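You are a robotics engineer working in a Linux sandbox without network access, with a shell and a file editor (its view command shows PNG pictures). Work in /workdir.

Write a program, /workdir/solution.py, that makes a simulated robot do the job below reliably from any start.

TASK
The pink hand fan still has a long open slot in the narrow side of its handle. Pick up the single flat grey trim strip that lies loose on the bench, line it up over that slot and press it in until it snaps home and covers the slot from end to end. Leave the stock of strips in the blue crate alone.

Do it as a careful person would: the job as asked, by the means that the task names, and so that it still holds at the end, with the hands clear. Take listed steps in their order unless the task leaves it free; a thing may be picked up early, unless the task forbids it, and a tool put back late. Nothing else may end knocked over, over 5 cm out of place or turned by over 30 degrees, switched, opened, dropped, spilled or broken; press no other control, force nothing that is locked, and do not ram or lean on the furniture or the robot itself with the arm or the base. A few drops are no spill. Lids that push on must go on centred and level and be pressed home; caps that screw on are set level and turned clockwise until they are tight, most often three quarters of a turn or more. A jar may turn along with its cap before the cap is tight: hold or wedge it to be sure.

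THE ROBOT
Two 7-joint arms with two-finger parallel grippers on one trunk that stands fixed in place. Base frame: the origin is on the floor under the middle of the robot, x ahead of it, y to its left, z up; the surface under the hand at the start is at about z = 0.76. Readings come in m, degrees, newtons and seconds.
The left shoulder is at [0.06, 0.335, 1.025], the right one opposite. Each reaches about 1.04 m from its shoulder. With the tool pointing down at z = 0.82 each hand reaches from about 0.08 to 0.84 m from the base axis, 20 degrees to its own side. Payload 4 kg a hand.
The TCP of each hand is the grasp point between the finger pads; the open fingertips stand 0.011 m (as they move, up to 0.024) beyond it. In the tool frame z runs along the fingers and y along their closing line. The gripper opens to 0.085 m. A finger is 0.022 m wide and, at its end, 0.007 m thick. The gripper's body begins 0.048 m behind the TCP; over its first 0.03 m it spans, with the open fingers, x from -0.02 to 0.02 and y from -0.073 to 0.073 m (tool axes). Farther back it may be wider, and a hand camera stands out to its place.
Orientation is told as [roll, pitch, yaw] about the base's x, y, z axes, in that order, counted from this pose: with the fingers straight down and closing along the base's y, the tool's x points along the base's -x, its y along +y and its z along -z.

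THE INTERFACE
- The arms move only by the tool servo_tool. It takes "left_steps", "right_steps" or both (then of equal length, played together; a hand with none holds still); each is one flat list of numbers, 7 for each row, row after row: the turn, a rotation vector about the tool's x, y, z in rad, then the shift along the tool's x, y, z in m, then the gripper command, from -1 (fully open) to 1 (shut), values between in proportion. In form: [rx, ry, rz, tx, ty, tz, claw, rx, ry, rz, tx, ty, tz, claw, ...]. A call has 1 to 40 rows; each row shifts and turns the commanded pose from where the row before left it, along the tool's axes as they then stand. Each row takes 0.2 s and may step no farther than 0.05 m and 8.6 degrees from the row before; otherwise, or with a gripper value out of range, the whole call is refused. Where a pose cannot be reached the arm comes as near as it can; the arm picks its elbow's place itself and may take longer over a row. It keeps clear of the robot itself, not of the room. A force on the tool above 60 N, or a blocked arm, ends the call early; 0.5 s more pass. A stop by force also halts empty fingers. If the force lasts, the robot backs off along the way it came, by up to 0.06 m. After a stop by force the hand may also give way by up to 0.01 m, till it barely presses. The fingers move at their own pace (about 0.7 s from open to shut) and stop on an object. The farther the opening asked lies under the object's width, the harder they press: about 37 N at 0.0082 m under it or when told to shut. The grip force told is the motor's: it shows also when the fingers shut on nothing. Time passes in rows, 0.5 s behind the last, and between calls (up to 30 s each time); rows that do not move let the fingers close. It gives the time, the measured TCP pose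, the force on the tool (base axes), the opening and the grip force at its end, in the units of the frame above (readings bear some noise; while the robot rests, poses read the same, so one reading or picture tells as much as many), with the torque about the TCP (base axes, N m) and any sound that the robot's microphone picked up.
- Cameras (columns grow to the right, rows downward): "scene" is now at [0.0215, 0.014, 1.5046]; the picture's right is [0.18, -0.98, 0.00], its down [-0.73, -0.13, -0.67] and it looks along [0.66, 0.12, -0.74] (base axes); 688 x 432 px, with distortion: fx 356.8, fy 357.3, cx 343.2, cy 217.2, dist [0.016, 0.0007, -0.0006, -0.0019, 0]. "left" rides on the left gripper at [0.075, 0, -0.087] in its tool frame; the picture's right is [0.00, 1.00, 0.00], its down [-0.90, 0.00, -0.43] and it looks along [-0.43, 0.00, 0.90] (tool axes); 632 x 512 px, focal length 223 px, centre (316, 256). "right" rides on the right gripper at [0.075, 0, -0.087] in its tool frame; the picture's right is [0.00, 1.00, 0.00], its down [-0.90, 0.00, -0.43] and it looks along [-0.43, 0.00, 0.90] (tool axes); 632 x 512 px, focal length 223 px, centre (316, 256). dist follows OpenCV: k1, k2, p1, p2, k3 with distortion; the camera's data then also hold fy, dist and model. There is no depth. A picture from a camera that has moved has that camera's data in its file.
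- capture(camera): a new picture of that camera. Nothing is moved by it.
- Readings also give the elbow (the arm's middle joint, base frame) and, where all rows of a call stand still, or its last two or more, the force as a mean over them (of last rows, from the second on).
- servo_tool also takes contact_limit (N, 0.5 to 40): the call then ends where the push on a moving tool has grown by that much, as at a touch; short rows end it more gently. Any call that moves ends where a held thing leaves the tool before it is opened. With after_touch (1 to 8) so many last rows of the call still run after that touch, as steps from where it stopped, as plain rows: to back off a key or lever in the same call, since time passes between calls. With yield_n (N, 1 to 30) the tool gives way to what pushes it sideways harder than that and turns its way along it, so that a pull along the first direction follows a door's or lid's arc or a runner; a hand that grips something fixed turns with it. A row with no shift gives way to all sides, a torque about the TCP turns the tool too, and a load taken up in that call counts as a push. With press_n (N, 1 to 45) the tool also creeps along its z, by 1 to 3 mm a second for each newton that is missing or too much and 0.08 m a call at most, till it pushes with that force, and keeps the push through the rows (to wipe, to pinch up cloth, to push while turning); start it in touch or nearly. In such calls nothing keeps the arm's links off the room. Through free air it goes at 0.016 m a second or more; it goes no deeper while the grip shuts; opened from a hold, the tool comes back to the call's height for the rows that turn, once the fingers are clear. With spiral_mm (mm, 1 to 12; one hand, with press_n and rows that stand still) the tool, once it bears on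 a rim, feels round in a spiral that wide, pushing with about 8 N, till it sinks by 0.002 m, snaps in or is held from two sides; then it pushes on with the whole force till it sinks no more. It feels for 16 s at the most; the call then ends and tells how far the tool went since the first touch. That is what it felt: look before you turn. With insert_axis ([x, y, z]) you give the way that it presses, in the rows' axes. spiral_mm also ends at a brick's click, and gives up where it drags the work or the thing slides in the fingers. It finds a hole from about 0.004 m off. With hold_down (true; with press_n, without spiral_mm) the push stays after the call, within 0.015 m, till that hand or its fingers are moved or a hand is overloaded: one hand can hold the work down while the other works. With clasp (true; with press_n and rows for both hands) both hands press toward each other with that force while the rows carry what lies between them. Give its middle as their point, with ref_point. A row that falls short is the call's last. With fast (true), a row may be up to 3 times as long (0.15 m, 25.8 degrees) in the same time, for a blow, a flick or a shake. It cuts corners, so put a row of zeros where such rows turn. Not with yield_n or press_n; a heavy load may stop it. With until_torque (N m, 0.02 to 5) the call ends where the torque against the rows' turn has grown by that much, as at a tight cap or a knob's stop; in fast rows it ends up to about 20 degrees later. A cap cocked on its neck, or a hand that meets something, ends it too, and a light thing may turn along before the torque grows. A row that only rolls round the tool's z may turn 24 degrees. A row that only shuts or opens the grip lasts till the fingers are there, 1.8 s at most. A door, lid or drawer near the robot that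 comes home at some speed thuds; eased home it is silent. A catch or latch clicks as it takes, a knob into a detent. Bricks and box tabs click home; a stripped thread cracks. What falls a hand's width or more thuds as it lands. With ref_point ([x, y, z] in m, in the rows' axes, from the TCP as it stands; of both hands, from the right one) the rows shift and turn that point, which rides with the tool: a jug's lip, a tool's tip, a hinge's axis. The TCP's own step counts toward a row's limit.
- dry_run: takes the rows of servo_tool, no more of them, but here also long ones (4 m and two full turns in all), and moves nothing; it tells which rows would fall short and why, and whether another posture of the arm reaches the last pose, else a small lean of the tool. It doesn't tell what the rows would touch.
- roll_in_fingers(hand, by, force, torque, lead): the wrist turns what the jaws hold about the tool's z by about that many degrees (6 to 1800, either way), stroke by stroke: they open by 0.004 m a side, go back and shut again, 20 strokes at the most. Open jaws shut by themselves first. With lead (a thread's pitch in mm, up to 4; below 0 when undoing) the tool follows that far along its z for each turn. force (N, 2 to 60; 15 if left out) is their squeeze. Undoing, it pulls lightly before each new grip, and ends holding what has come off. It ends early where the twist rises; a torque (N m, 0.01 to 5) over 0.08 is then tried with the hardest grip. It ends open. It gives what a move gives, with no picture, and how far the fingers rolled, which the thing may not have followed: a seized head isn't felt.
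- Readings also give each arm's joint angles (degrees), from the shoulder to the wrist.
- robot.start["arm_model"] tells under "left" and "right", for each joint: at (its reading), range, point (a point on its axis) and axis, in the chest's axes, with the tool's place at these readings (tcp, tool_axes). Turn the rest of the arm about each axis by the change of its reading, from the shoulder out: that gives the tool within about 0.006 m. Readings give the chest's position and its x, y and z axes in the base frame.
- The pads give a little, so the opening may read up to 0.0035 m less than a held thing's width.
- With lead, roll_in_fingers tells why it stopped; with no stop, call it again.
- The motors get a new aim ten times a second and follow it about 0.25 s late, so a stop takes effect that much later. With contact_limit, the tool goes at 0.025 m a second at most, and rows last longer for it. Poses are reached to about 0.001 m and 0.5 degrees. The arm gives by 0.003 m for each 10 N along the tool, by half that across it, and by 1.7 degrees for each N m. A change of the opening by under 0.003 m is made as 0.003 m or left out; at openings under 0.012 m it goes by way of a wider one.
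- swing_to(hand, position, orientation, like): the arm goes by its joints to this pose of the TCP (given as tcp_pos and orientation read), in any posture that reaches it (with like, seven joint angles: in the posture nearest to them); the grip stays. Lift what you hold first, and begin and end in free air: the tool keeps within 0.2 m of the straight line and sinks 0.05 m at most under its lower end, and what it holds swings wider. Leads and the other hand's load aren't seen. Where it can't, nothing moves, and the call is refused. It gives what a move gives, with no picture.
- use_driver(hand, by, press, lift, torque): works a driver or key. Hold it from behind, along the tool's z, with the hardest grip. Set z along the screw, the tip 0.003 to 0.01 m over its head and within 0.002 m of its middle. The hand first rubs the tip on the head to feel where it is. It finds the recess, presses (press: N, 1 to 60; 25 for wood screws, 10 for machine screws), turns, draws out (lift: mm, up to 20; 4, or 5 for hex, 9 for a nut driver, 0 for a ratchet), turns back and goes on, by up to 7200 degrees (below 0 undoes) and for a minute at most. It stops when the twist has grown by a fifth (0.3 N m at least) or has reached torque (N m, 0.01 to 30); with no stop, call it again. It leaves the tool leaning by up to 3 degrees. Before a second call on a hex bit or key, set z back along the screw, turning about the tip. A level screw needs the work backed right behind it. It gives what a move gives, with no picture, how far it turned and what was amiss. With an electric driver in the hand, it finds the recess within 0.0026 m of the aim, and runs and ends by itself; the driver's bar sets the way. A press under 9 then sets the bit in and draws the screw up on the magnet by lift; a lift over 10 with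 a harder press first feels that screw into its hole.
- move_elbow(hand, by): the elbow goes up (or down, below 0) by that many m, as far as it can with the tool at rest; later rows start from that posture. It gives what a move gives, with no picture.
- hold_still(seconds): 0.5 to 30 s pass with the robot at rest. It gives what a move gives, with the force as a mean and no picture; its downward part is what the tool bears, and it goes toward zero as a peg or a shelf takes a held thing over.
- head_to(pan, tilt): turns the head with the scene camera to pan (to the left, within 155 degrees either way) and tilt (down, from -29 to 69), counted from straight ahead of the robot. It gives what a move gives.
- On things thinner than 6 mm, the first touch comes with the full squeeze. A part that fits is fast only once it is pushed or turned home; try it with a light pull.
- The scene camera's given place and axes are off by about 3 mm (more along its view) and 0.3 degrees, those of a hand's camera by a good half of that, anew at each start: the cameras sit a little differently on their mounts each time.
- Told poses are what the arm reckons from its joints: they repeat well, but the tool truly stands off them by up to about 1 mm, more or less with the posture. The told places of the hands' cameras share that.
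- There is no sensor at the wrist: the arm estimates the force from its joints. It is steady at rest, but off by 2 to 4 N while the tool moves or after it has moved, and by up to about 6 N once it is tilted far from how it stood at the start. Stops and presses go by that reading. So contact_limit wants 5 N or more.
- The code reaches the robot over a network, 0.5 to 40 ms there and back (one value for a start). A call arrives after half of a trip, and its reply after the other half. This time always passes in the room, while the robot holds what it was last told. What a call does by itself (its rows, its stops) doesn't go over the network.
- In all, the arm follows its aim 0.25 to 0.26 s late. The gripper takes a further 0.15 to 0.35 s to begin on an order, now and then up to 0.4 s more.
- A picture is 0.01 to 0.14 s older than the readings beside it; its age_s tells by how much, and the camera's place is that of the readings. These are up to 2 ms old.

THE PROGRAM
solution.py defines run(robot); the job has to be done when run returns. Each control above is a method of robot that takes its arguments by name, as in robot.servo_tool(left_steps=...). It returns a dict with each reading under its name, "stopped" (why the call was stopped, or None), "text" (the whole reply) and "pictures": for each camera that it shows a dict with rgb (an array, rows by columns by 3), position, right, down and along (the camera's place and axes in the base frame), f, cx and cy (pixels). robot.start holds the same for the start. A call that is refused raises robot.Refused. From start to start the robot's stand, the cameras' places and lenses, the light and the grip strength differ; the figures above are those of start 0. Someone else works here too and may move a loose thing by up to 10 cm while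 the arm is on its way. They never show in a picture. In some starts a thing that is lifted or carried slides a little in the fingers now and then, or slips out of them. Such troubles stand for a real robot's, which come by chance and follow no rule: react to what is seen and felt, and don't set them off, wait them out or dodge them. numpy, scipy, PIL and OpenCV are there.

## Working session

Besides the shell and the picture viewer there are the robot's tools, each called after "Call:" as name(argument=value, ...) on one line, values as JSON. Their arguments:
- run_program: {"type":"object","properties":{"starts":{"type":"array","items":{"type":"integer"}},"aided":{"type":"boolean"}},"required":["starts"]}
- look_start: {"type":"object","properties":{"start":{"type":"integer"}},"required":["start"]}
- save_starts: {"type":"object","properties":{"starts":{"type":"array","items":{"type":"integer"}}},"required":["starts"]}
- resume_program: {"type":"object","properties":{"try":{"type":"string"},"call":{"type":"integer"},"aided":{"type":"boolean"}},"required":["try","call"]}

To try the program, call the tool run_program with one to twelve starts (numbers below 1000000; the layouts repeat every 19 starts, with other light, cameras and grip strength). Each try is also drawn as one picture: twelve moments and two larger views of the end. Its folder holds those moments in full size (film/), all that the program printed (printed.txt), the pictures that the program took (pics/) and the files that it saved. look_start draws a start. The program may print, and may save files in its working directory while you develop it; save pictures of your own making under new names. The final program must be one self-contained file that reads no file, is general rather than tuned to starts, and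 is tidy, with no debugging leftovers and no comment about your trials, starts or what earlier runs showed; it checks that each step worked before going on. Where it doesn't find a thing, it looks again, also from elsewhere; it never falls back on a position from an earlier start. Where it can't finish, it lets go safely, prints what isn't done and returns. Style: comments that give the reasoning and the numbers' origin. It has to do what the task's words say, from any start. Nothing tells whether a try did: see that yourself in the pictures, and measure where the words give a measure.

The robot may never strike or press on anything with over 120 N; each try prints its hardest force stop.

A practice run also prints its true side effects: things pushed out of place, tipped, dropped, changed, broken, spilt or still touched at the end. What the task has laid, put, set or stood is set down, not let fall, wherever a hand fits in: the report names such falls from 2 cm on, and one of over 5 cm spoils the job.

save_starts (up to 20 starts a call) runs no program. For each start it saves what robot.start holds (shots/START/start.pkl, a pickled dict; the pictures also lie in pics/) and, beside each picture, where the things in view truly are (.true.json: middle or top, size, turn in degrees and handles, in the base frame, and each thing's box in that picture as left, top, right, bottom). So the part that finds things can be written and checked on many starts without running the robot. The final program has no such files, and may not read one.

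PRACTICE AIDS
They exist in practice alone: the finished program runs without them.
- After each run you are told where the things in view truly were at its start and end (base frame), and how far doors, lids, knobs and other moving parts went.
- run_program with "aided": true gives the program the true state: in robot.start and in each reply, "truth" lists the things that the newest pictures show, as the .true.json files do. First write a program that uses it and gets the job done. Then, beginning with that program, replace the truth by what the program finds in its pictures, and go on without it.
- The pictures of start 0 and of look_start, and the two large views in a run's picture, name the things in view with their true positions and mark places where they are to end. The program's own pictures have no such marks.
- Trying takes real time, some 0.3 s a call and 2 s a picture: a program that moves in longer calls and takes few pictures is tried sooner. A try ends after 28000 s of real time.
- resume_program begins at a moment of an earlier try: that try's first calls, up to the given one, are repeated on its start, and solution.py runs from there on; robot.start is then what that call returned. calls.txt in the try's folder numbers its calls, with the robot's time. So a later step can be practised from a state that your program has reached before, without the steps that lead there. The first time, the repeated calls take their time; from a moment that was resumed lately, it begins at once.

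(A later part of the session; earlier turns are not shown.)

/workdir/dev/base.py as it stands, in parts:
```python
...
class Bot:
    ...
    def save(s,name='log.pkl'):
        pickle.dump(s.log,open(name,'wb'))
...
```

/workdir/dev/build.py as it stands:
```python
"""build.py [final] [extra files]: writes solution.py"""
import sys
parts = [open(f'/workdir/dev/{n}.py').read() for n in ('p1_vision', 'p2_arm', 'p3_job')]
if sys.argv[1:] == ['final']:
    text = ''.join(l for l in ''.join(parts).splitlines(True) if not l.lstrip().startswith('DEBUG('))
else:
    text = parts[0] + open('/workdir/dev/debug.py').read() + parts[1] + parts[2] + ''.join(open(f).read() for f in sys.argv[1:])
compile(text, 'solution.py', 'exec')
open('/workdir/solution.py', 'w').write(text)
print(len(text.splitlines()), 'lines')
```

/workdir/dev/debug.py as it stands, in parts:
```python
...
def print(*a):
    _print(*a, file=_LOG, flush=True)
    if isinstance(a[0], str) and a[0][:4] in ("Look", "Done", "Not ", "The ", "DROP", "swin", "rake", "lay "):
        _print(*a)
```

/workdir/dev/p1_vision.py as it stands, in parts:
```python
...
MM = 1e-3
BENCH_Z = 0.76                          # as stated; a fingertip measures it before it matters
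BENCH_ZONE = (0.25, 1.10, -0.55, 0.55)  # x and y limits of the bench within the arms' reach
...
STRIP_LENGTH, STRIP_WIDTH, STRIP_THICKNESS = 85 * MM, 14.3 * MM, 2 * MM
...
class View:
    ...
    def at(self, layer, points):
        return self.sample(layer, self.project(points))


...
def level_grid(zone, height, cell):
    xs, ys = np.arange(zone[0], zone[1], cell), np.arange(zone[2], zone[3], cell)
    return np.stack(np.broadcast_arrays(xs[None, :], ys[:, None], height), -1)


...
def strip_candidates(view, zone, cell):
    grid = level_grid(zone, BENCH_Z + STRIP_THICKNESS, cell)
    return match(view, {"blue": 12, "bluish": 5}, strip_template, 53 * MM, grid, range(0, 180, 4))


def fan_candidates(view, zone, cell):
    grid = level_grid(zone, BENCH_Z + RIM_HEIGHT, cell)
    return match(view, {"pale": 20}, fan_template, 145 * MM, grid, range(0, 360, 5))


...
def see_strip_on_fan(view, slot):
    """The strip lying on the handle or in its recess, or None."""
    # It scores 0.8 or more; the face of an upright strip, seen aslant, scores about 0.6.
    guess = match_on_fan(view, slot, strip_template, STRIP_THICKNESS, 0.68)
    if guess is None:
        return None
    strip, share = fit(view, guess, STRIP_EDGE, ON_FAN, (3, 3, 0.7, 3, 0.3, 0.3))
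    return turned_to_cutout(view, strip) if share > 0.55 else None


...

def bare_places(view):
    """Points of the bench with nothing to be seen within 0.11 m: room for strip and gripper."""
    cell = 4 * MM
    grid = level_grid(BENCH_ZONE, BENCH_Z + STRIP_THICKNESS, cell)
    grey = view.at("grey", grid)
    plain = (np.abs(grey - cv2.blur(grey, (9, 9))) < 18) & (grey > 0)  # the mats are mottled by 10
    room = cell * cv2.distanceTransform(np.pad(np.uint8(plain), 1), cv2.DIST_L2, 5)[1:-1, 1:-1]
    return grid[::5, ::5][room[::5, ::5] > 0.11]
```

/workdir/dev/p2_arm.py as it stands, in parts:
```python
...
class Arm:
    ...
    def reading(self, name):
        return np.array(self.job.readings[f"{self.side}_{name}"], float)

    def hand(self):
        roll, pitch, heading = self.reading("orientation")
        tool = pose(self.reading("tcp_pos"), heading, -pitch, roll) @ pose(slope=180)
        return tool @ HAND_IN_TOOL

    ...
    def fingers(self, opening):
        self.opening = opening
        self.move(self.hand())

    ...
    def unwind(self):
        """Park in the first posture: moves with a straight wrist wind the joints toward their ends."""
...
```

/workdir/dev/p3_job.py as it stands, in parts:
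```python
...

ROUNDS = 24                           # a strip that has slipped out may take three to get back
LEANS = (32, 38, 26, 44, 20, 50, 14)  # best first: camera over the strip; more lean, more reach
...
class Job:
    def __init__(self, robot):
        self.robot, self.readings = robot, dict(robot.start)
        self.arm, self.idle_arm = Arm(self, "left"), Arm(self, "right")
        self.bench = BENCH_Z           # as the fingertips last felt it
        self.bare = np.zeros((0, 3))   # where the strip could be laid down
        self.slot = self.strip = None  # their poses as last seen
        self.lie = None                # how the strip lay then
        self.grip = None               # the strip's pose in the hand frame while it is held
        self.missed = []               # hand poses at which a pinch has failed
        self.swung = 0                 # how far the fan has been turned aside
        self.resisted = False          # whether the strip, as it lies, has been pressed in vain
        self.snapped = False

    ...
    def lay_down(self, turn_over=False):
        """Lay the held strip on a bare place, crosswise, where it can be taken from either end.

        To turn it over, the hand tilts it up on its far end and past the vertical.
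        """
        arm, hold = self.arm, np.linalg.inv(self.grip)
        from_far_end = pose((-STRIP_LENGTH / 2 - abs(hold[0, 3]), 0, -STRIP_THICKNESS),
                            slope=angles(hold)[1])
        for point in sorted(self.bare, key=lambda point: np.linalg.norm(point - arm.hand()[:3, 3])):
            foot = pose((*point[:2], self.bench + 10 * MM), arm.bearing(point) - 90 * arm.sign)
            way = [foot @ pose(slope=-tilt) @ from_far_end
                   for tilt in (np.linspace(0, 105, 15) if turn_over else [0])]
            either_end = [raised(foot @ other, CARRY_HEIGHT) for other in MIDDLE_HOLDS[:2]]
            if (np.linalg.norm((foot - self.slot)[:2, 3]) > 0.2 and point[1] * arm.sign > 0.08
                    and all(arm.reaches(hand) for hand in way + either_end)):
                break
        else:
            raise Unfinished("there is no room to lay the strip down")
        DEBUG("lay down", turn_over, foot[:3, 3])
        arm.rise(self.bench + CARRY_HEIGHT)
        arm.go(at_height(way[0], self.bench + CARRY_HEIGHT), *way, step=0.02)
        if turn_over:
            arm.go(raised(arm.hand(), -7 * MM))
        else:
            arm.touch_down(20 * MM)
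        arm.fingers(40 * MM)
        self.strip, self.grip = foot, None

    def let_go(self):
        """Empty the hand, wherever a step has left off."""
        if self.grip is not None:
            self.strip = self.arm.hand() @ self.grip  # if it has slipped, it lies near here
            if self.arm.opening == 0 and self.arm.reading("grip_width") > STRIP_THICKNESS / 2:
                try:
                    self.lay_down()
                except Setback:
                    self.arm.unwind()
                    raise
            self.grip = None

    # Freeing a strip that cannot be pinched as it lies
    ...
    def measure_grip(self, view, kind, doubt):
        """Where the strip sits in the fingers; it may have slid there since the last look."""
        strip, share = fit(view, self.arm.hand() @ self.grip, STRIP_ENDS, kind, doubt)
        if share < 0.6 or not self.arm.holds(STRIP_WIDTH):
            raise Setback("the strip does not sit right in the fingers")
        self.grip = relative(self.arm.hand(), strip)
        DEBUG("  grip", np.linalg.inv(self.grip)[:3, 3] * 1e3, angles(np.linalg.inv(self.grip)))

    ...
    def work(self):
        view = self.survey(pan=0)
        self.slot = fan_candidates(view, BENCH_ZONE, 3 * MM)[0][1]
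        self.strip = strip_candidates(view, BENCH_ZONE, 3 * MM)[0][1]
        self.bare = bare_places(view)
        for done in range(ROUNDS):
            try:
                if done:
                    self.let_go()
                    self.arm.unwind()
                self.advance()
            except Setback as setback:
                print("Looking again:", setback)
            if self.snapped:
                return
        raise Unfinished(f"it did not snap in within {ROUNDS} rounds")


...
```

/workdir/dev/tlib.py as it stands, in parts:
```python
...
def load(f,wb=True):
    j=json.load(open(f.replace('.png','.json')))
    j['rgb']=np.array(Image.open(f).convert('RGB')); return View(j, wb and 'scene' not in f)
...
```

```bash
cd /workdir && ls shots | head -30 && ls dev && cat dev/tlib.py && cat dev/debug.py && ls runs | tail -15
```

```text
0
1
10
11
12
13
14
15
16
17
18
2
3
4
5
6
7
8
9
base.py
build.py
calib.py
debug.py
log.sh
log2.sh
outline.py
p1_draft1.py
p1_v2.bak
p1_vision.py
p2_arm.py
p2_draft1.py
p3_draft1.py
p3_job.py
p3_v2.bak
rect.py
rect2.py
s_butt.py
s_line.py
s_rim.py
t1.py
t2.py
t3.py
t4.py
t5.py
t_cast.py
t_col.py
t_cov.py
t_gamma.py
t_grip.py
t_hand.py
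t_onfan.py
t_pinches.py
t_ring.py
t_ring2.py
t_scene.py
t_upright.py
t_wb.py
tlib.py
vis0.py
x1.py
x2.py
x_drop.py
x_grip.py
x_head.py
x_posture.py
import sys, json, glob, pickle, time
from PIL import Image
exec(open('/workdir/dev/p1_vision.py').read())
VERB=[False]
def DEBUG(*a):
    if VERB[0]:
        with np.printoptions(precision=4, suppress=True, linewidth=200): print(*a)
def load(f,wb=True):
    j=json.load(open(f.replace('.png','.json')))
    j['rgb']=np.array(Image.open(f).convert('RGB')); return View(j, wb and 'scene' not in f)
np.set_printoptions(precision=4, suppress=True, linewidth=200)


def DEBUG(*a):
    if a:
        with np.printoptions(precision=4, suppress=True, linewidth=200):
            print(*a)


CALLS = [0]
JOINTS = True


def NOTES(control, reply):
    CALLS[0] += 1
    out = []
    if reply.get("heard"):
        out += ["  HEARD", reply["heard"], reply.get("t")]
    if control in ("servo_tool", "swing_to", "move_elbow") and JOINTS:
        out += ["      J", CALLS[0], reply.get("left_tcp_pos"), reply.get("left_orientation"), reply.get("left_joint angles"), reply.get("left_elbow"), str(reply.get("text"))[:0]]
    if control == "capture":
        out += [f" [{CALLS[0]}] picture"]
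        for t in reply.get("truth") or []:
            if t["name"] in ("trim strip", "screwless hand fan"):
                out += ["| TRUE", t["name"][-5:], t["centre"], t["yaw"], t["tilt"], t["foot_top_z"]]
    return out


# dev only: the log goes to a file, so that the reply stays short
_LOG = open("log.txt", "w")
_print = print
def print(*a):
    _print(*a, file=_LOG, flush=True)
    if isinstance(a[0], str) and a[0][:4] in ("Look", "Done", "Not ", "The ", "DROP", "swin", "rake", "lay "):
        _print(*a)
036_start5
037_start5
038_start10
039_start14
039_start15
039_start16
039_start17
039_start18
039_start19
039_start20
039_start21
039_start22
039_start23
039_start24
039_start25
```

```bash
cd /workdir && cat > dev/t_room.py <<'EOF'
exec(open('/workdir/dev/tlib.py').read())
import matplotlib
EOF
cat > dev/t_room.py <<'EOF'
exec(open('/workdir/dev/tlib.py').read())
tiles=[]
for s in (14,15,16,20,24,18):
    f=sorted(glob.glob(f'/workdir/runs/039_start{s}/pics/*scene.png'))
    f=f[1] if len(f)>1 else f[0]
    view=load(f)
    cell = 4 * MM
    grid = level_grid(BENCH_ZONE, BENCH_Z + STRIP_THICKNESS, cell)
    grey = view.at("grey", grid)
    plain = (np.abs(grey - cv2.blur(grey, (9, 9))) < 18) & (grey > 0)
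    room = cell * cv2.distanceTransform(np.pad(np.uint8(plain), 1), cv2.DIST_L2, 5)[1:-1, 1:-1]
    img=np.repeat(np.clip(grey,0,255).astype(np.uint8)[...,None],3,2)
    img[(room>0.11)]=(0,120,0); img[room>0.13]=(0,200,0); img[room>0.15]=(255,255,0)
    tiles.append(cv2.resize(np.rot90(img).copy()[:, ::-1].copy(),None,fx=2,fy=2))
    print(s,f,room.max())
Image.fromarray(np.vstack([np.hstack(tiles[:3]),np.hstack(tiles[3:])])).save('/workdir/dev/room.png')
EOF
python3 dev/t_room.py
```

```text
14 /workdir/runs/039_start14/pics/005_scene.png 0.19600001
15 /workdir/runs/039_start15/pics/005_scene.png 0.19600001
16 /workdir/runs/039_start16/pics/005_scene.png 0.2
20 /workdir/runs/039_start20/pics/005_scene.png 0.216
24 /workdir/runs/039_start24/pics/005_scene.png 0.2
18 /workdir/runs/039_start18/pics/005_scene.png 0.19255197
```

View /workdir/dev/room.png

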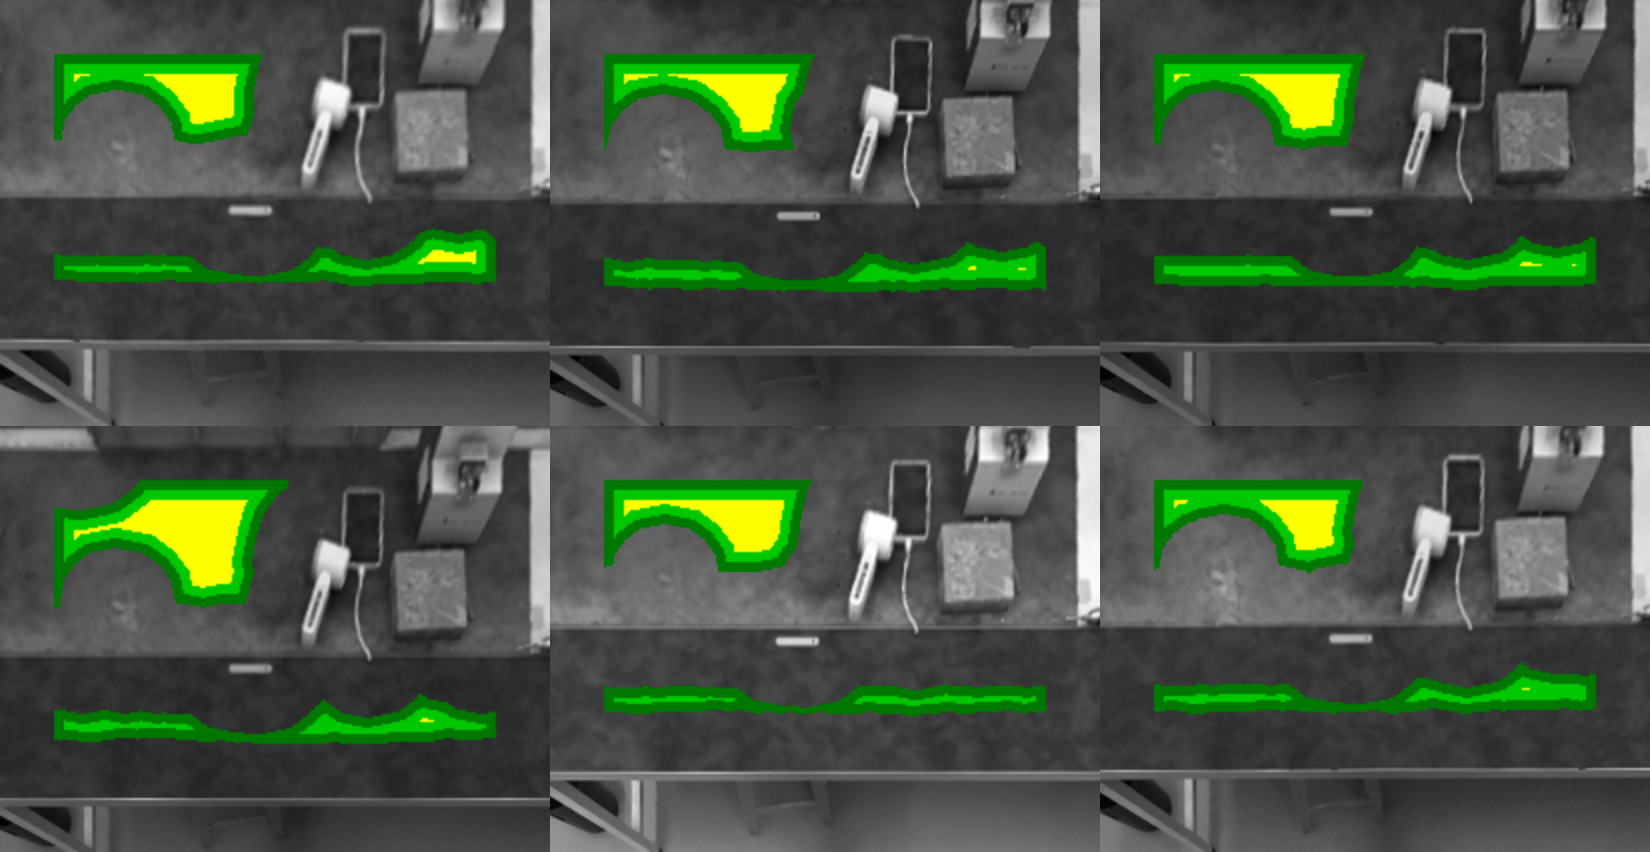

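```bash
cd /workdir && python3 - <<'EOF'
import re
p='dev/p1_vision.py'; t=open(p).read()
old=t[t.index('def bare_places(view):'):]
new='''def bare_places(view, strip):
    """Points of the bench, each with its distance from the nearest edge or thing but the strip."""
    cell = 4 * MM
    grid = level_grid(BENCH_ZONE, BENCH_Z + STRIP_THICKNESS, cell)
    grey = view.at("grey", grid)
    plain = (np.abs(grey - cv2.blur(grey, (9, 9))) < 18) & (grey > 0)  # the mats are mottled by 10
    plain |= np.linalg.norm(grid - strip[:3, 3], axis=-1) < 0.07
    room = cell * cv2.distanceTransform(np.pad(np.uint8(plain), 1), cv2.DIST_L2, 5)[1:-1, 1:-1]
    places = zip(grid[::5, ::5].reshape(-1, 3), room[::5, ::5].ravel())
    return [(point, free) for point, free in places if free > 0.11]  # strip and gripper need that
'''
t=t.replace(old,new)
t=t.replace("# It scores 0.8 or more; the face","# It scores about 0.8; the face")
open(p,'w').write(t)

p='dev/p3_job.py'; t=open(p).read()
t=t.replace("ROUNDS = 24                           # a strip","ROUNDS = 40                           # a strip")
t=t.replace("        self.bare = np.zeros((0, 3))   # where","        self.bare = []                 # where")
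t=t.replace("self.bare = bare_places(view)","self.bare = bare_places(view, self.strip)")
t=t.replace('''        for point in sorted(self.bare, key=lambda point: np.linalg.norm(point - arm.hand()[:3, 3])):
''','''        # Room counts for more than nearness: a strip that springs out of the grip can fly 0.12 m.
        here = arm.hand()[:3, 3]
        for point, _ in sorted(self.bare, key=lambda spot: (np.linalg.norm(spot[0] - here)
                                                            - 4 * min(spot[1], 0.17))):
''')
t=t.replace("if share < 0.6 or not","if share < 0.5 or not")
t=t.replace('''            if self.arm.opening == 0 and self.arm.reading("grip_width") > STRIP_THICKNESS / 2:
                try:
                    self.lay_down()
                except Setback:
                    self.arm.unwind()
                    raise
            self.grip = None
''','''            if self.arm.opening == 0:
                self.arm.fingers(0)  # emptied fingers take a moment to shut
                if self.arm.reading("grip_width") > STRIP_THICKNESS / 2:
                    try:
                        self.lay_down()
                    except Setback:
                        self.arm.unwind()
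                        raise
            self.grip = None
''')
open(p,'w').write(t)
EOF
cat > dev/t_room.py <<'EOF'
exec(open('/workdir/dev/tlib.py').read())
tiles=[]
for s in (14,15,16,20,24,18):
    f=sorted(glob.glob(f'/workdir/runs/039_start{s}/pics/*scene.png'))
    f=f[1] if len(f)>1 else f[0]
    view=load(f)
    strip=strip_candidates(view,BENCH_ZONE,3*MM)[0][1]
    slot=fan_candidates(view,BENCH_ZONE,3*MM)[0][1]
    bare=bare_places(view,strip)
    here=strip[:3,3]+[0,0,0.05]
    ok=[(p,r) for p,r in sorted(bare,key=lambda spot: np.linalg.norm(spot[0]-here)-4*min(spot[1],0.17)) if np.linalg.norm((p-slot[:3,3])[:2])>0.2 and p[1]>0.08]
    print(s,strip[:2,3],slot[:2,3],[(p[:2].round(2).tolist(),round(float(r),2)) for p,r in ok[:6]])
EOF
python3 dev/t_room.py; cat dev/x_drop.py; cat dev/s_rim.py; cat dev/log2.sh
```

```text
14 [0.679 0.047] [ 0.763 -0.079] [([0.89, 0.11], 0.18), ([0.87, 0.15], 0.17), ([0.89, 0.13], 0.18), ([0.57, 0.09], 0.14), ([0.87, 0.13], 0.16), ([0.89, 0.15], 0.17)]
15 [0.667 0.05 ] [ 0.748 -0.073] [([0.57, 0.09], 0.15), ([0.85, 0.13], 0.17), ([0.87, 0.13], 0.18), ([0.87, 0.15], 0.17), ([0.85, 0.15], 0.16), ([0.89, 0.13], 0.18)]
16 [0.676 0.047] [ 0.76  -0.079] [([0.57, 0.09], 0.15), ([0.87, 0.11], 0.18), ([0.85, 0.11], 0.16), ([0.87, 0.13], 0.18), ([0.87, 0.15], 0.17), ([0.89, 0.11], 0.18)]
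20 [0.616 0.047] [ 0.694 -0.076] [([0.79, 0.11], 0.17), ([0.51, 0.09], 0.15), ([0.81, 0.11], 0.18), ([0.81, 0.13], 0.19), ([0.79, 0.13], 0.17), ([0.81, 0.15], 0.17)]
24 [0.67  0.053] [ 0.748 -0.07 ] [([0.87, 0.13], 0.17), ([0.87, 0.15], 0.17), ([0.89, 0.11], 0.17), ([0.89, 0.13], 0.19), ([0.89, 0.15], 0.19), ([0.87, 0.11], 0.16)]
18 [0.676 0.047] [ 0.757 -0.079] [([0.87, 0.11], 0.17), ([0.57, 0.09], 0.15), ([0.87, 0.13], 0.17), ([0.89, 0.11], 0.18), ([0.89, 0.13], 0.18), ([0.85, 0.11], 0.16)]


# dev only: the first seatings drop the strip on purpose, to try the recoveries
_seat = Job.seat
def seat(self):
    self.dropped = getattr(self, "dropped", 0) + 1
    if self.dropped > DROPS or self.swung:
        return _seat(self)
    rng = np.random.default_rng()
    x, y, gap, yaw, roll = SCENARIO(rng)
    print("DROP", np.round([x, y, gap, yaw, roll], 1))
    arm = self.arm
    target = self.over_rim(self.slot @ pose((x * MM, y * MM, 0), yaw, 0, roll) @ np.linalg.inv(self.grip), gap * MM)
    arm.rise(max(self.bench + CARRY_HEIGHT, target[2, 3]))
    arm.go(at_height(target, max(self.bench + CARRY_HEIGHT, target[2, 3])), target, step=0.02)
    arm.fingers(30 * MM)
    arm.fingers(30 * MM)
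    raise Setback("dropped on purpose")
Job.seat = seat
DROPS = 4
def SCENARIO(rng):
    return rng.uniform(-25, 14), rng.uniform(-5, 5), rng.uniform(5, 9), rng.normal(0, 8), rng.uniform(-8, 8)
#!/bin/bash
# log2.sh RUN START : log with landing lines
grep -v "^    \|  fan?\|flat?\|on fan?\|  press\|changed by\|  grip\|  off\|unwi" /workdir/runs/$1_start$2/log.txt | awk '{ if ($0 ~ /picture/) { t=$0; sub(/^ \[[0-9]+\] picture/,"",t); if (t!=last && t ~ /strip/) print; last=t } else print }' | cut -c1-170
```

```bash
cd /workdir && sed -i 's/- 4 \* min(spot\[1\], 0.17))):/- 3 * min(spot[1], 0.15))):/' dev/p3_job.py && sed -i 's/-4\*min(spot\[1\],0.17)/-3*min(spot[1],0.15)/' dev/t_room.py && python3 dev/t_room.py && python3 dev/build.py
```

```text
14 [0.679 0.047] [ 0.763 -0.079] [([0.57, 0.09], 0.14), ([0.57, 0.11], 0.14), ([0.57, 0.13], 0.14), ([0.59, 0.09], 0.12), ([0.87, 0.09], 0.16), ([0.87, 0.11], 0.16)]
15 [0.667 0.05 ] [ 0.748 -0.073] [([0.57, 0.09], 0.15), ([0.59, 0.09], 0.13), ([0.55, 0.09], 0.14), ([0.55, 0.11], 0.14), ([0.57, 0.11], 0.13), ([0.55, 0.13], 0.14)]
16 [0.676 0.047] [ 0.76  -0.079] [([0.57, 0.09], 0.15), ([0.59, 0.09], 0.14), ([0.57, 0.11], 0.14), ([0.61, 0.09], 0.12), ([0.57, 0.13], 0.14), ([0.83, 0.11], 0.14)]
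20 [0.616 0.047] [ 0.694 -0.076] [([0.51, 0.09], 0.15), ([0.53, 0.09], 0.14), ([0.51, 0.11], 0.14), ([0.77, 0.11], 0.15), ([0.55, 0.09], 0.12), ([0.79, 0.11], 0.17)]
24 [0.67  0.053] [ 0.748 -0.07 ] [([0.55, 0.09], 0.14), ([0.57, 0.09], 0.13), ([0.55, 0.13], 0.14), ([0.55, 0.11], 0.13), ([0.85, 0.11], 0.15), ([0.85, 0.13], 0.15)]
18 [0.676 0.047] [ 0.757 -0.079] [([0.57, 0.09], 0.15), ([0.59, 0.09], 0.13), ([0.57, 0.11], 0.14), ([0.55, 0.09], 0.13), ([0.85, 0.11], 0.16), ([0.61, 0.09], 0.12)]
1096 lines
```

Call:
run_program(starts=[26,27,28,29,30,31,32,33,34,35,36,37], aided=true)

```text
start 26: the program ran to its end; ended at 79 s after 46 calls; force stops 0; side effects: none; picture: runs/040_start26/film.png
truly, at the start (base frame, m): screwless hand fan middle [0.713, -0.079, 0.783], turned -18.0 degrees; trim strip middle [0.62, 0.05, 0.761], turned -90.0 degrees; charging cable middle [0.714, -0.17, 0.763]
truly, at the end (base frame, m): screwless hand fan middle [0.713, -0.079, 0.783], turned -18.0 degrees; driver bit middle [0.653, -0.511, 0.777], turned to -0.0 degrees (shut 0.0, open 360.0); small screw middle [0.658, -0.357, 0.761], turned 30.0 degrees
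truly, parts that move: driver bit turns from 0 (shut) to 360 (open) degrees: -0 at the start, -0 to -0 on the way, -0 at the end; fan head turns from 0 (shut) to 80 (open) degrees: 0 at the start, 0 to 0 on the way, 0 at the end; fan button slides from 0 (shut) to 1 (open) mm: -0 at the start, -0 to -0 on the way, -0 at the end
Done: the strip has snapped home and covers the slot.

start 27: the program ran to its end; ended at 77 s after 45 calls; force stops 0; side effects: none; picture: runs/040_start27/film.png
truly, at the start (base frame, m): screwless hand fan middle [0.763, -0.078, 0.783], turned -18.0 degrees; charging cable middle [0.764, -0.17, 0.763]; trim strip middle [0.67, 0.05, 0.761], turned -90.0 degrees; red work block middle [0.8, -0.3, 0.775], turned -87.0 degrees; fan head middle [0.847, -0.106, 0.788], turned to 0.0 degrees (shut 0.0, open 80.0); small screwdriver middle [0.841, -0.374, 0.764], turned -78.0 degrees; charging plug middle [0.86, -0.171, 0.765], turned -91.0 degrees; driver bit middle [0.703, -0.511, 0.777], turned to -0.0 degrees (shut 0.0, open 360.0)
truly, at the end (base frame, m): screwless hand fan middle [0.763, -0.079, 0.783], turned -18.0 degrees; driver bit middle [0.703, -0.511, 0.777], turned to -0.0 degrees (shut 0.0, open 360.0); small screw middle [0.708, -0.357, 0.761], turned 30.0 degrees
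truly, parts that move: fan head turns from 0 (shut) to 80 (open) degrees: 0 at the start, 0 to 0 on the way, 0 at the end; driver bit turns from 0 (shut) to 360 (open) degrees: -0 at the start, -0 to -0 on the way, -0 at the end; fan button slides from 0 (shut) to 1 (open) mm: -0 at the start, -0 to -0 on the way, -0 at the end
Done: the strip has snapped home and covers the slot.

start 28: the program ran to its end; ended at 167 s after 93 calls; force stops 0; side effects: none; picture: runs/040_start28/film.png
truly, at the start (base frame, m): screwless hand fan middle [0.813, -0.078, 0.783], turned -18.0 degrees; trim strip middle [0.72, 0.05, 0.761], turned -90.0 degrees; charging cable middle [0.814, -0.17, 0.763]; red work block middle [0.85, -0.3, 0.775], turned -87.0 degrees; driver bit middle [0.753, -0.511, 0.777], turned to -0.0 degrees (shut 0.0, open 360.0); small screwdriver middle [0.891, -0.374, 0.764], turned -78.0 degrees
truly, at the end (base frame, m): screwless hand fan middle [0.813, -0.078, 0.783], turned -18.0 degrees
truly, parts that move: driver bit turns from 0 (shut) to 360 (open) degrees: -0 at the start, -0 to -0 on the way, -0 at the end; fan head turns from 0 (shut) to 80 (open) degrees: 0 at the start, 0 to 0 on the way, 0 at the end; fan button slides from 0 (shut) to 1 (open) mm: -0 at the start, -0 to -0 on the way, -0 at the end
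Looking again: stopped in row 3 (left hand): the held thing left the tool; the commanded pose is now the measured one
lay down True [0.63   0.09   0.7698]
Done: the strip has snapped home and covers the slot.

start 29: the program ran to its end; ended at 81 s after 46 calls; force stops 0; side effects: none; picture: runs/040_start29/film.png
truly, at the start (base frame, m): screwless hand fan middle [0.713, -0.078, 0.783], turned -18.0 degrees; trim strip middle [0.62, 0.05, 0.761], turned -90.0 degrees; charging cable middle [0.714, -0.17, 0.763]; red work block middle [0.75, -0.3, 0.775], turned -87.0 degrees; driver bit middle [0.653, -0.511, 0.777], turned to -0.0 degrees (shut 0.0, open 360.0); small screwdriver middle [0.791, -0.374, 0.764], turned -78.0 degrees; fan head middle [0.797, -0.106, 0.788], turned to 0.0 degrees (shut 0.0, open 80.0); charging plug middle [0.81, -0.171, 0.765], turned -91.0 degrees
truly, at the end (base frame, m): screwless hand fan middle [0.713, -0.079, 0.783], turned -18.0 degrees; driver bit middle [0.653, -0.511, 0.777], turned to -0.0 degrees (shut 0.0, open 360.0)
truly, parts that move: driver bit turns from 0 (shut) to 360 (open) degrees: -0 at the start, -0 to -0 on the way, -0 at the end; fan head turns from 0 (shut) to 80 (open) degrees: 0 at the start, 0 to 0 on the way, 0 at the end; fan button slides from 0 (shut) to 1 (open) mm: -0 at the start, -0 to -0 on the way, -0 at the end
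Done: the strip has snapped home and covers the slot.

start 30: the program ran to its end; ended at 178 s after 99 calls; force stops 0; side effects: none; picture: runs/040_start30/film.png
truly, at the start (base frame, m): screwless hand fan middle [0.763, -0.079, 0.783], turned -18.0 degrees; trim strip middle [0.67, 0.05, 0.761], turned -90.0 degrees; charging cable middle [0.764, -0.17, 0.763]; red work block middle [0.8, -0.3, 0.775], turned -88.0 degrees; driver bit middle [0.703, -0.511, 0.777], turned to -0.0 degrees (shut 0.0, open 360.0); small screwdriver middle [0.841, -0.375, 0.764], turned -78.0 degrees; fan head middle [0.847, -0.106, 0.788], turned to 0.0 degrees (shut 0.0, open 80.0)
truly, at the end (base frame, m): screwless hand fan middle [0.763, -0.079, 0.783], turned -18.0 degrees; driver bit middle [0.703, -0.511, 0.777], turned to -0.0 degrees (shut 0.0, open 360.0)
truly, parts that move: driver bit turns from 0 (shut) to 360 (open) degrees: -0 at the start, -0 to -0 on the way, -0 at the end; fan head turns from 0 (shut) to 80 (open) degrees: 0 at the start, 0 to 0 on the way, 0 at the end; fan button slides from 0 (shut) to 1 (open) mm: -0 at the start, -0 to -0 on the way, -0 at the end
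Looking again: stopped in row 10 (left hand): the held thing left the tool; the commanded pose is now the measured one
lay down True [0.55   0.09   0.7703]
Done: the strip has snapped home and covers the slot.

start 31: the program ran to its end; ended at 82 s after 47 calls; force stops 0; side effects: none; picture: runs/040_start31/film.png
truly, at the start (base frame, m): screwless hand fan middle [0.813, -0.079, 0.783], turned -18.0 degrees; trim strip middle [0.72, 0.05, 0.761], turned -90.0 degrees
truly, at the end (base frame, m): screwless hand fan middle [0.813, -0.079, 0.783], turned -18.0 degrees
truly, parts that move: fan head turns from 0 (shut) to 80 (open) degrees: 0 at the start, 0 to 0 on the way, 0 at the end; fan button slides from 0 (shut) to 1 (open) mm: -0 at the start, -0 to -0 on the way, -0 at the end; driver bit turns from 0 (shut) to 360 (open) degrees: -0 at the start, -0 to -0 on the way, -0 at the end
Done: the strip has snapped home and covers the slot.

start 32: the program ran to its end; ended at 78 s after 46 calls; force stops 0; side effects: none; picture: runs/040_start32/film.png
truly, at the start (base frame, m): screwless hand fan middle [0.713, -0.079, 0.783], turned -18.0 degrees; trim strip middle [0.62, 0.05, 0.761], turned -90.0 degrees; charging cable middle [0.714, -0.17, 0.763]; red work block middle [0.75, -0.3, 0.775], turned -88.0 degrees; fan head middle [0.797, -0.106, 0.788], turned to 0.0 degrees (shut 0.0, open 80.0); charging plug middle [0.81, -0.171, 0.765], turned -91.0 degrees; driver bit middle [0.653, -0.511, 0.777], turned to -0.0 degrees (shut 0.0, open 360.0)
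truly, at the end (base frame, m): screwless hand fan middle [0.713, -0.079, 0.783], turned -18.0 degrees; driver bit middle [0.653, -0.511, 0.777], turned to -0.0 degrees (shut 0.0, open 360.0)
truly, parts that move: fan head turns from 0 (shut) to 80 (open) degrees: 0 at the start, 0 to 0 on the way, 0 at the end; driver bit turns from 0 (shut) to 360 (open) degrees: -0 at the start, -0 to -0 on the way, -0 at the end; fan button slides from 0 (shut) to 1 (open) mm: -0 at the start, -0 to -0 on the way, -0 at the end
Done: the strip has snapped home and covers the slot.

start 33: the program ran to its end; ended at 183 s after 107 calls; force stops 0; side effects: none; picture: runs/040_start33/film.png
truly, at the start (base frame, m): screwless hand fan middle [0.763, -0.079, 0.783], turned -18.0 degrees; trim strip middle [0.67, 0.05, 0.761], turned -90.0 degrees; charging cable middle [0.764, -0.17, 0.763]
truly, at the end (base frame, m): screwless hand fan middle [0.763, -0.079, 0.783], turned -18.0 degrees; driver bit middle [0.703, -0.511, 0.777], turned to -0.0 degrees (shut 0.0, open 360.0)
truly, parts that move: driver bit turns from 0 (shut) to 360 (open) degrees: -0 at the start, -0 to -0 on the way, -0 at the end; fan head turns from 0 (shut) to 80 (open) degrees: 0 at the start, 0 to 0 on the way, 0 at the end; fan button slides from 0 (shut) to 1 (open) mm: -0 at the start, -0 to -0 on the way, -0 at the end
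Looking again: stopped in row 1 (left hand): the held thing left the tool; the commanded pose is now the measured one
lay down True [0.57  0.09  0.771]
Done: the strip has snapped home and covers the slot.

start 34: the program ran to its end; ended at 81 s after 51 calls; force stops 0; side effects: none; picture: runs/040_start34/film.png
truly, at the start (base frame, m): screwless hand fan middle [0.763, -0.079, 0.783], turned -18.0 degrees; trim strip middle [0.67, 0.05, 0.761], turned -90.0 degrees; charging cable middle [0.764, -0.17, 0.763]; red work block middle [0.8, -0.3, 0.775], turned -88.0 degrees; driver bit middle [0.703, -0.511, 0.777], turned to -0.0 degrees (shut 0.0, open 360.0)
truly, at the end (base frame, m): screwless hand fan middle [0.763, -0.079, 0.783], turned -18.0 degrees; driver bit middle [0.703, -0.511, 0.777], turned to -0.0 degrees (shut 0.0, open 360.0); small screw middle [0.708, -0.357, 0.761], turned 30.0 degrees
truly, parts that move: driver bit turns from 0 (shut) to 360 (open) degrees: -0 at the start, -0 to -0 on the way, -0 at the end; fan head turns from 0 (shut) to 80 (open) degrees: 0 at the start, 0 to 0 on the way, 0 at the end; fan button slides from 0 (shut) to 1 (open) mm: -0 at the start, -0 to -0 on the way, -0 at the end
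Done: the strip has snapped home and covers the slot.

start 35: the program ran to its end; ended at 87 s after 52 calls; force stops 0; side effects: none; picture: runs/040_start35/film.png
truly, at the start (base frame, m): screwless hand fan middle [0.763, -0.079, 0.783], turned -18.0 degrees; charging cable middle [0.764, -0.17, 0.763]; red work block middle [0.8, -0.3, 0.775], turned -88.0 degrees; driver bit middle [0.703, -0.511, 0.777], turned to -0.0 degrees (shut 0.0, open 360.0); small screwdriver middle [0.841, -0.375, 0.764], turned -78.0 degrees; trim strip middle [0.67, 0.05, 0.761], turned -90.0 degrees
truly, at the end (base frame, m): screwless hand fan middle [0.763, -0.079, 0.783], turned -18.0 degrees; driver bit middle [0.703, -0.511, 0.777], turned to -0.0 degrees (shut 0.0, open 360.0); small screw middle [0.708, -0.357, 0.761], turned 30.0 degrees
truly, parts that move: driver bit turns from 0 (shut) to 360 (open) degrees: -0 at the start, -0 to -0 on the way, -0 at the end; fan head turns from 0 (shut) to 80 (open) degrees: 0 at the start, 0 to 0 on the way, 0 at the end; fan button slides from 0 (shut) to 1 (open) mm: -0 at the start, -0 to -0 on the way, -0 at the end
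Done: the strip has snapped home and covers the slot.

start 36: the program ran to its end; ended at 79 s after 45 calls; force stops 0; side effects: none; picture: runs/040_start36/film.png
truly, at the start (base frame, m): screwless hand fan middle [0.763, -0.079, 0.783], turned -18.0 degrees; trim strip middle [0.67, 0.05, 0.761], turned -90.0 degrees; driver bit middle [0.703, -0.511, 0.777], turned to -0.0 degrees (shut 0.0, open 360.0); red work block middle [0.8, -0.3, 0.775], turned -88.0 degrees; small screwdriver middle [0.841, -0.375, 0.764], turned -78.0 degrees; charging cable middle [0.764, -0.17, 0.763]; charging plug middle [0.86, -0.171, 0.765], turned -91.0 degrees; fan head middle [0.847, -0.106, 0.788], turned to 0.0 degrees (shut 0.0, open 80.0); electric screwdriver middle [0.714, -0.648, 0.779], turned -85.0 degrees; start lever middle [0.743, -0.647, 0.779], turned to -0.0 degrees (shut 0.0, open 6.0)
truly, at the end (base frame, m): screwless hand fan middle [0.763, -0.079, 0.783], turned -18.0 degrees; driver bit middle [0.703, -0.511, 0.777], turned to -0.0 degrees (shut 0.0, open 360.0)
truly, parts that move: driver bit turns from 0 (shut) to 360 (open) degrees: -0 at the start, -0 to -0 on the way, -0 at the end; fan head turns from 0 (shut) to 80 (open) degrees: 0 at the start, 0 to 0 on the way, 0 at the end; start lever turns from 0 (shut) to 6 (open) degrees: -0 at the start, -0 to -0 on the way, -0 at the end; fan button slides from 0 (shut) to 1 (open) mm: -0 at the start, -0 to -0 on the way, -0 at the end
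Done: the strip has snapped home and covers the slot.

start 37: the program ran to its end; ended at 76 s after 44 calls; force stops 0; side effects: none; picture: runs/040_start37/film.png
truly, at the start (base frame, m): screwless hand fan middle [0.763, -0.079, 0.783], turned -18.0 degrees; trim strip middle [0.67, 0.05, 0.761], turned -90.0 degrees
truly, at the end (base frame, m): screwless hand fan middle [0.763, -0.079, 0.783], turned -18.0 degrees; driver bit middle [0.703, -0.511, 0.777], turned to -0.0 degrees (shut 0.0, open 360.0)
truly, parts that move: driver bit turns from 0 (shut) to 360 (open) degrees: -0 at the start, -0 to -0 on the way, -0 at the end; fan head turns from 0 (shut) to 80 (open) degrees: 0 at the start, 0 to 0 on the way, 0 at the end; fan button slides from 0 (shut) to 1 (open) mm: -0 at the start, -0 to -0 on the way, -0 at the end
Done: the strip has snapped home and covers the slot.
```

View /workdir/runs/040_start33/film.png

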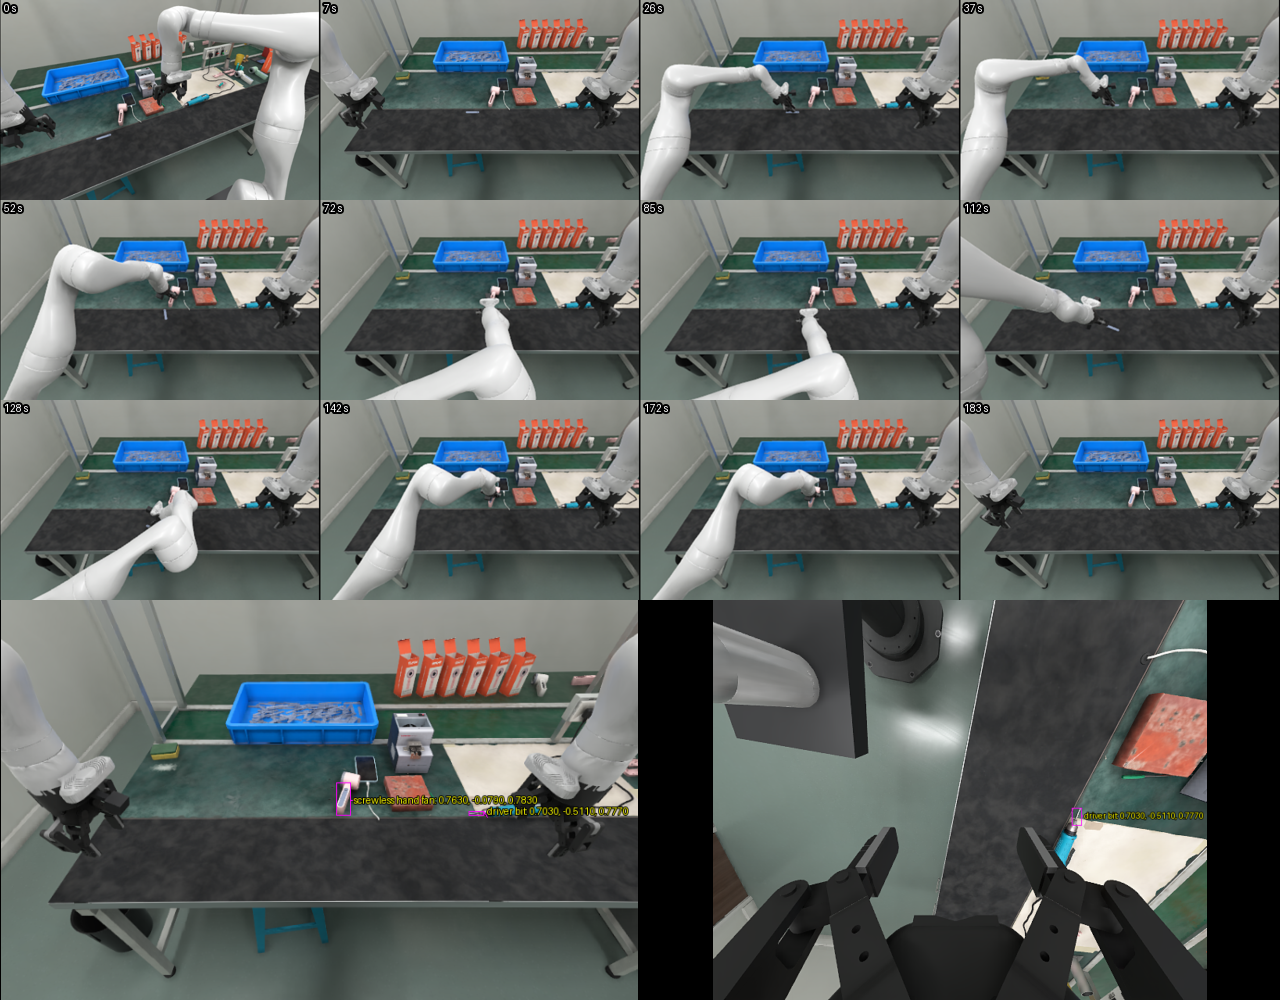

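```bash
cd /workdir && for s in 26 27 28 29 30 31 32 33 34 35 36 37; do echo == $s; grep -h "covers\|HEARD\|  off \|ring" runs/040_start$s/log.txt | cut -c1-140 | tr '\n' ';' | cut -c1-900; echo; done
```

```text
== 26
    ring 0.082;  off [ 0.11 -0.25  5.53] 0.04;  off [0.03 0.05 0.53] 0.07;  covers (array([-0.5 ,  0.13,  1.22]), array([0.16, 0.05, 0.02]));  HEARD snap 69.5       J 42 [0.7005, -0.0748, 0.8277] [0.5, 35.6, 162.2] [46.1, 54.4, 18.9, 75.3, -10.6, 18.2, -12.4] [0.302, 0.087, 1.268];  covers (array([-0.17, -0.02,  1.11]), array([ 0.07, -0.02,  0.01]));Done: the strip has snapped home and covers the slot.;

== 27
    ring 0.073;  off [-0.47  0.06  4.25] -0.06;  off [-0.45  0.13 -0.5 ] 0.11;  covers (array([-0.37, -0.  ,  0.65]), array([ 0.03, -0.02, -0.01]));  HEARD snap 67.1       J 41 [0.7515, -0.0744, 0.8282] [0.4, 33.5, 162.1] [42.9, 60.1, 22.2, 60.9, -18.8, 29.3, -5.1] [0.3321, 0.0851, 1.232;  covers (array([-0.46, -0.11,  0.41]), array([0.35, 0.18, 0.05]));Done: the strip has snapped home and covers the slot.;

== 28
    ring 0.084;    ring 0.003;    ring 0.004;    ring 0.088;  off [-0.19 -0.79  5.13] -0.18;  off [ 0.2   0.27 -0.35] -0.08;  covers (array([-0.33, -0.01,  1.18]), array([-0.14,  0.03,  0.02]));  HEARD snap 156.0       J 89 [0.801, -0.074, 0.8275] [0.1, 35.7, 162.2] [34.1, 64.6, 7.8, 49.4, 3.1, 31.6, -17.2] [0.378, 0.1211, 1.2049] ;  covers (array([-0.26,  0.  ,  0.99]), array([-0.14,  0.23, -0.01]));Done: the strip has snapped home and covers the slot.;

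== 29
    ring 0.118;  off [-1.26  0.32  6.64] 0.1;  off [-0.45 -0.13  0.1 ] 0.28;  covers (array([-0.18, -0.09,  1.  ]), array([ 0.12, -0.14,  0.03]));  HEARD snap 71.3       J 42 [0.6951, -0.073, 0.8275] [0.7, 37.2, 162.6] [46.2, 53.4, 17.6, 78.6, -5.4, 14.0, -17.5] [0.2989, 0.089, 1.274] ;  covers (array([-0.11, -0.02,  1.02]), array([ 0.1 , -0.08, -0.  ]));Done: the strip has snapped home and covers the slot.;

== 30
    ring 0.085;    ring 0.003;    ring 0.001;    ring 0.091;  off [0.03 0.9  5.57] 0.36;  off [-0.29  0.69  0.23] 0.13;  covers (array([-0.36, -0.17,  0.29]), array([-0.16,  0.16, -0.05]));  HEARD snap 168.5       J 95 [0.746, -0.0727, 0.8276] [0.4, 35.6, 162.1] [45.3, 59.4, 25.8, 65.6, -26.3, 24.8, 0.4] [0.32, 0.076, 1.237] ;  covers (array([-0.27, -0.04,  0.61]), array([-0.25,  0.05, -0.04]));Done: the strip has snapped home and covers the slot.;

== 31
    ring 0.06;  off [-0.61  0.75  5.55] 0.22;  off [ 0.33 -0.03  0.37] 0.25;  covers (array([-0.42,  0.19,  1.39]), array([ 0.38, -0.08,  0.02]));  HEARD snap 71.5       J 43 [0.7985, -0.0737, 0.8267] [0.3, 36.7, 162.1] [35.6, 63.9, 11.2, 52.2, -1.7, 28.7, -14.6] [0.3709, 0.1138, 1.209;  covers (array([-0.1 , -0.16,  2.03]), array([0.23, 0.24, 0.01]));Done: the strip has snapped home and covers the slot.;

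== 32
    ring 0.085;  off [0.2  0.19 3.94] -0.02;  off [0.11 0.26 0.16] -0.14;  covers (array([-0.32,  0.13,  0.91]), array([ 0.25, -0.01,  0.01]));  HEARD snap 67.8       J 42 [0.7015, -0.0755, 0.8279] [0.4, 35.8, 163.0] [45.9, 54.4, 18.0, 75.1, -6.1, 18.1, -17.3] [0.303, 0.0881, 1.2682;  covers (array([-0.31, -0.02,  0.76]), array([0.3 , 0.09, 0.04]));Done: the strip has snapped home and covers the slot.;

== 33
    ring 0.101;    ring 0.004;    ring 0.002;    ring 0.12;  off [-1.65  0.5   5.05] 0.56;  off [-0.81 -0.13  0.  ] -1.11;  off [-0.12  0.19  0.34] 0.97;  off [ 0.14 -0.46 -0.07] -0.57;  off [0.37 0.17 0.07] 0.95;  off [0.34 0.4  0.19] -0.1;  covers (array([-0.6 , -0.22,  1.35]), array([-0.27,  0.09, -0.  ]));  HEARD snap 173.0       J 103 [0.7514, -0.0731, 0.8284] [0.3, 35.2, 161.3] [36.7, 58.4, 7.8, 63.1, 5.1, 24.7, -19.8] [0.3509, 0.1201, 1.244;  covers (array([-0.36, -0.07,  0.07]), array([-0.29,  0.15, -0.01]));Done: the strip has snapped home and covers the slot.;

== 34
    ring 0.112;  off [-0.55  1.37  4.54] 0.32;  off [-0.2  -1.18  0.45] -0.19;  off [ 0.22  1.18 -0.22] -0.37;  off [-0.79 -0.07  0.04] 0.49;  covers (array([-0.32, -0.01,  0.58]), array([-0.  ,  0.08,  0.01]));  HEARD snap 71.2       J 47 [0.7508, -0.075, 0.8281] [0.6, 35.5, 162.8] [40.8, 58.9, 15.9, 63.5, -7.2, 24.5, -13.6] [0.3372, 0.0979, 1.24] ;  covers (array([-0.27, -0.01,  0.24]), array([0.02, 0.15, 0.01]));Done: the strip has snapped home and covers the slot.;

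== 35
    ring 0.075;  off [ 0.3  -1.66  7.2 ] 0.09;  off [ 0.13 -0.43  0.68] 0.63;  off [-0.31  0.17  0.27] 0.07;  covers (array([-0.18, -0.03,  1.56]), array([-0.21, -0.04, -0.03]));  HEARD snap 76.3       J 48 [0.7486, -0.0746, 0.8273] [0.4, 35.3, 162.0] [41.4, 58.9, 17.2, 63.9, -10.4, 24.6, -10.6] [0.335, 0.0961, 1.241;  covers (array([-0.13, -0.12,  1.65]), array([-0.02, -0.03,  0.03]));Done: the strip has snapped home and covers the slot.;

== 36
    ring 0.099;  off [ 0.38 -1.59  7.23] 0.27;  off [-0.75  0.18 -0.53] 0.08;  covers (array([0.43, 0.3 , 2.  ]), array([0.11, 0.14, 0.  ]));  HEARD snap 69.2       J 41 [0.7488, -0.0736, 0.8277] [0.3, 35.3, 162.3] [43.0, 59.2, 20.7, 64.1, -16.2, 25.0, -7.0] [0.3292, 0.0871, 1.239;  covers (array([-0.48, -0.2 , -0.35]), array([-0.08,  0.23,  0.03]));Done: the strip has snapped home and covers the slot.;

== 37
    ring 0.11;  off [-0.16  0.03  6.46] -0.01;  off [-0.08 -0.04 -0.57] 0.08;  covers (array([0.07, 0.06, 1.71]), array([ 0.15, -0.02,  0.01]));  HEARD snap 66.6       J 40 [0.7499, -0.0742, 0.8279] [0.3, 32.0, 162.2] [40.3, 60.0, 16.8, 58.9, -10.5, 31.4, -10.4] [0.3419, 0.0983, 1.23;  covers (array([0.13, 0.1 , 2.08]), array([-0.2 , -0.05, -0.05]));Done: the strip has snapped home and covers the slot.;
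```

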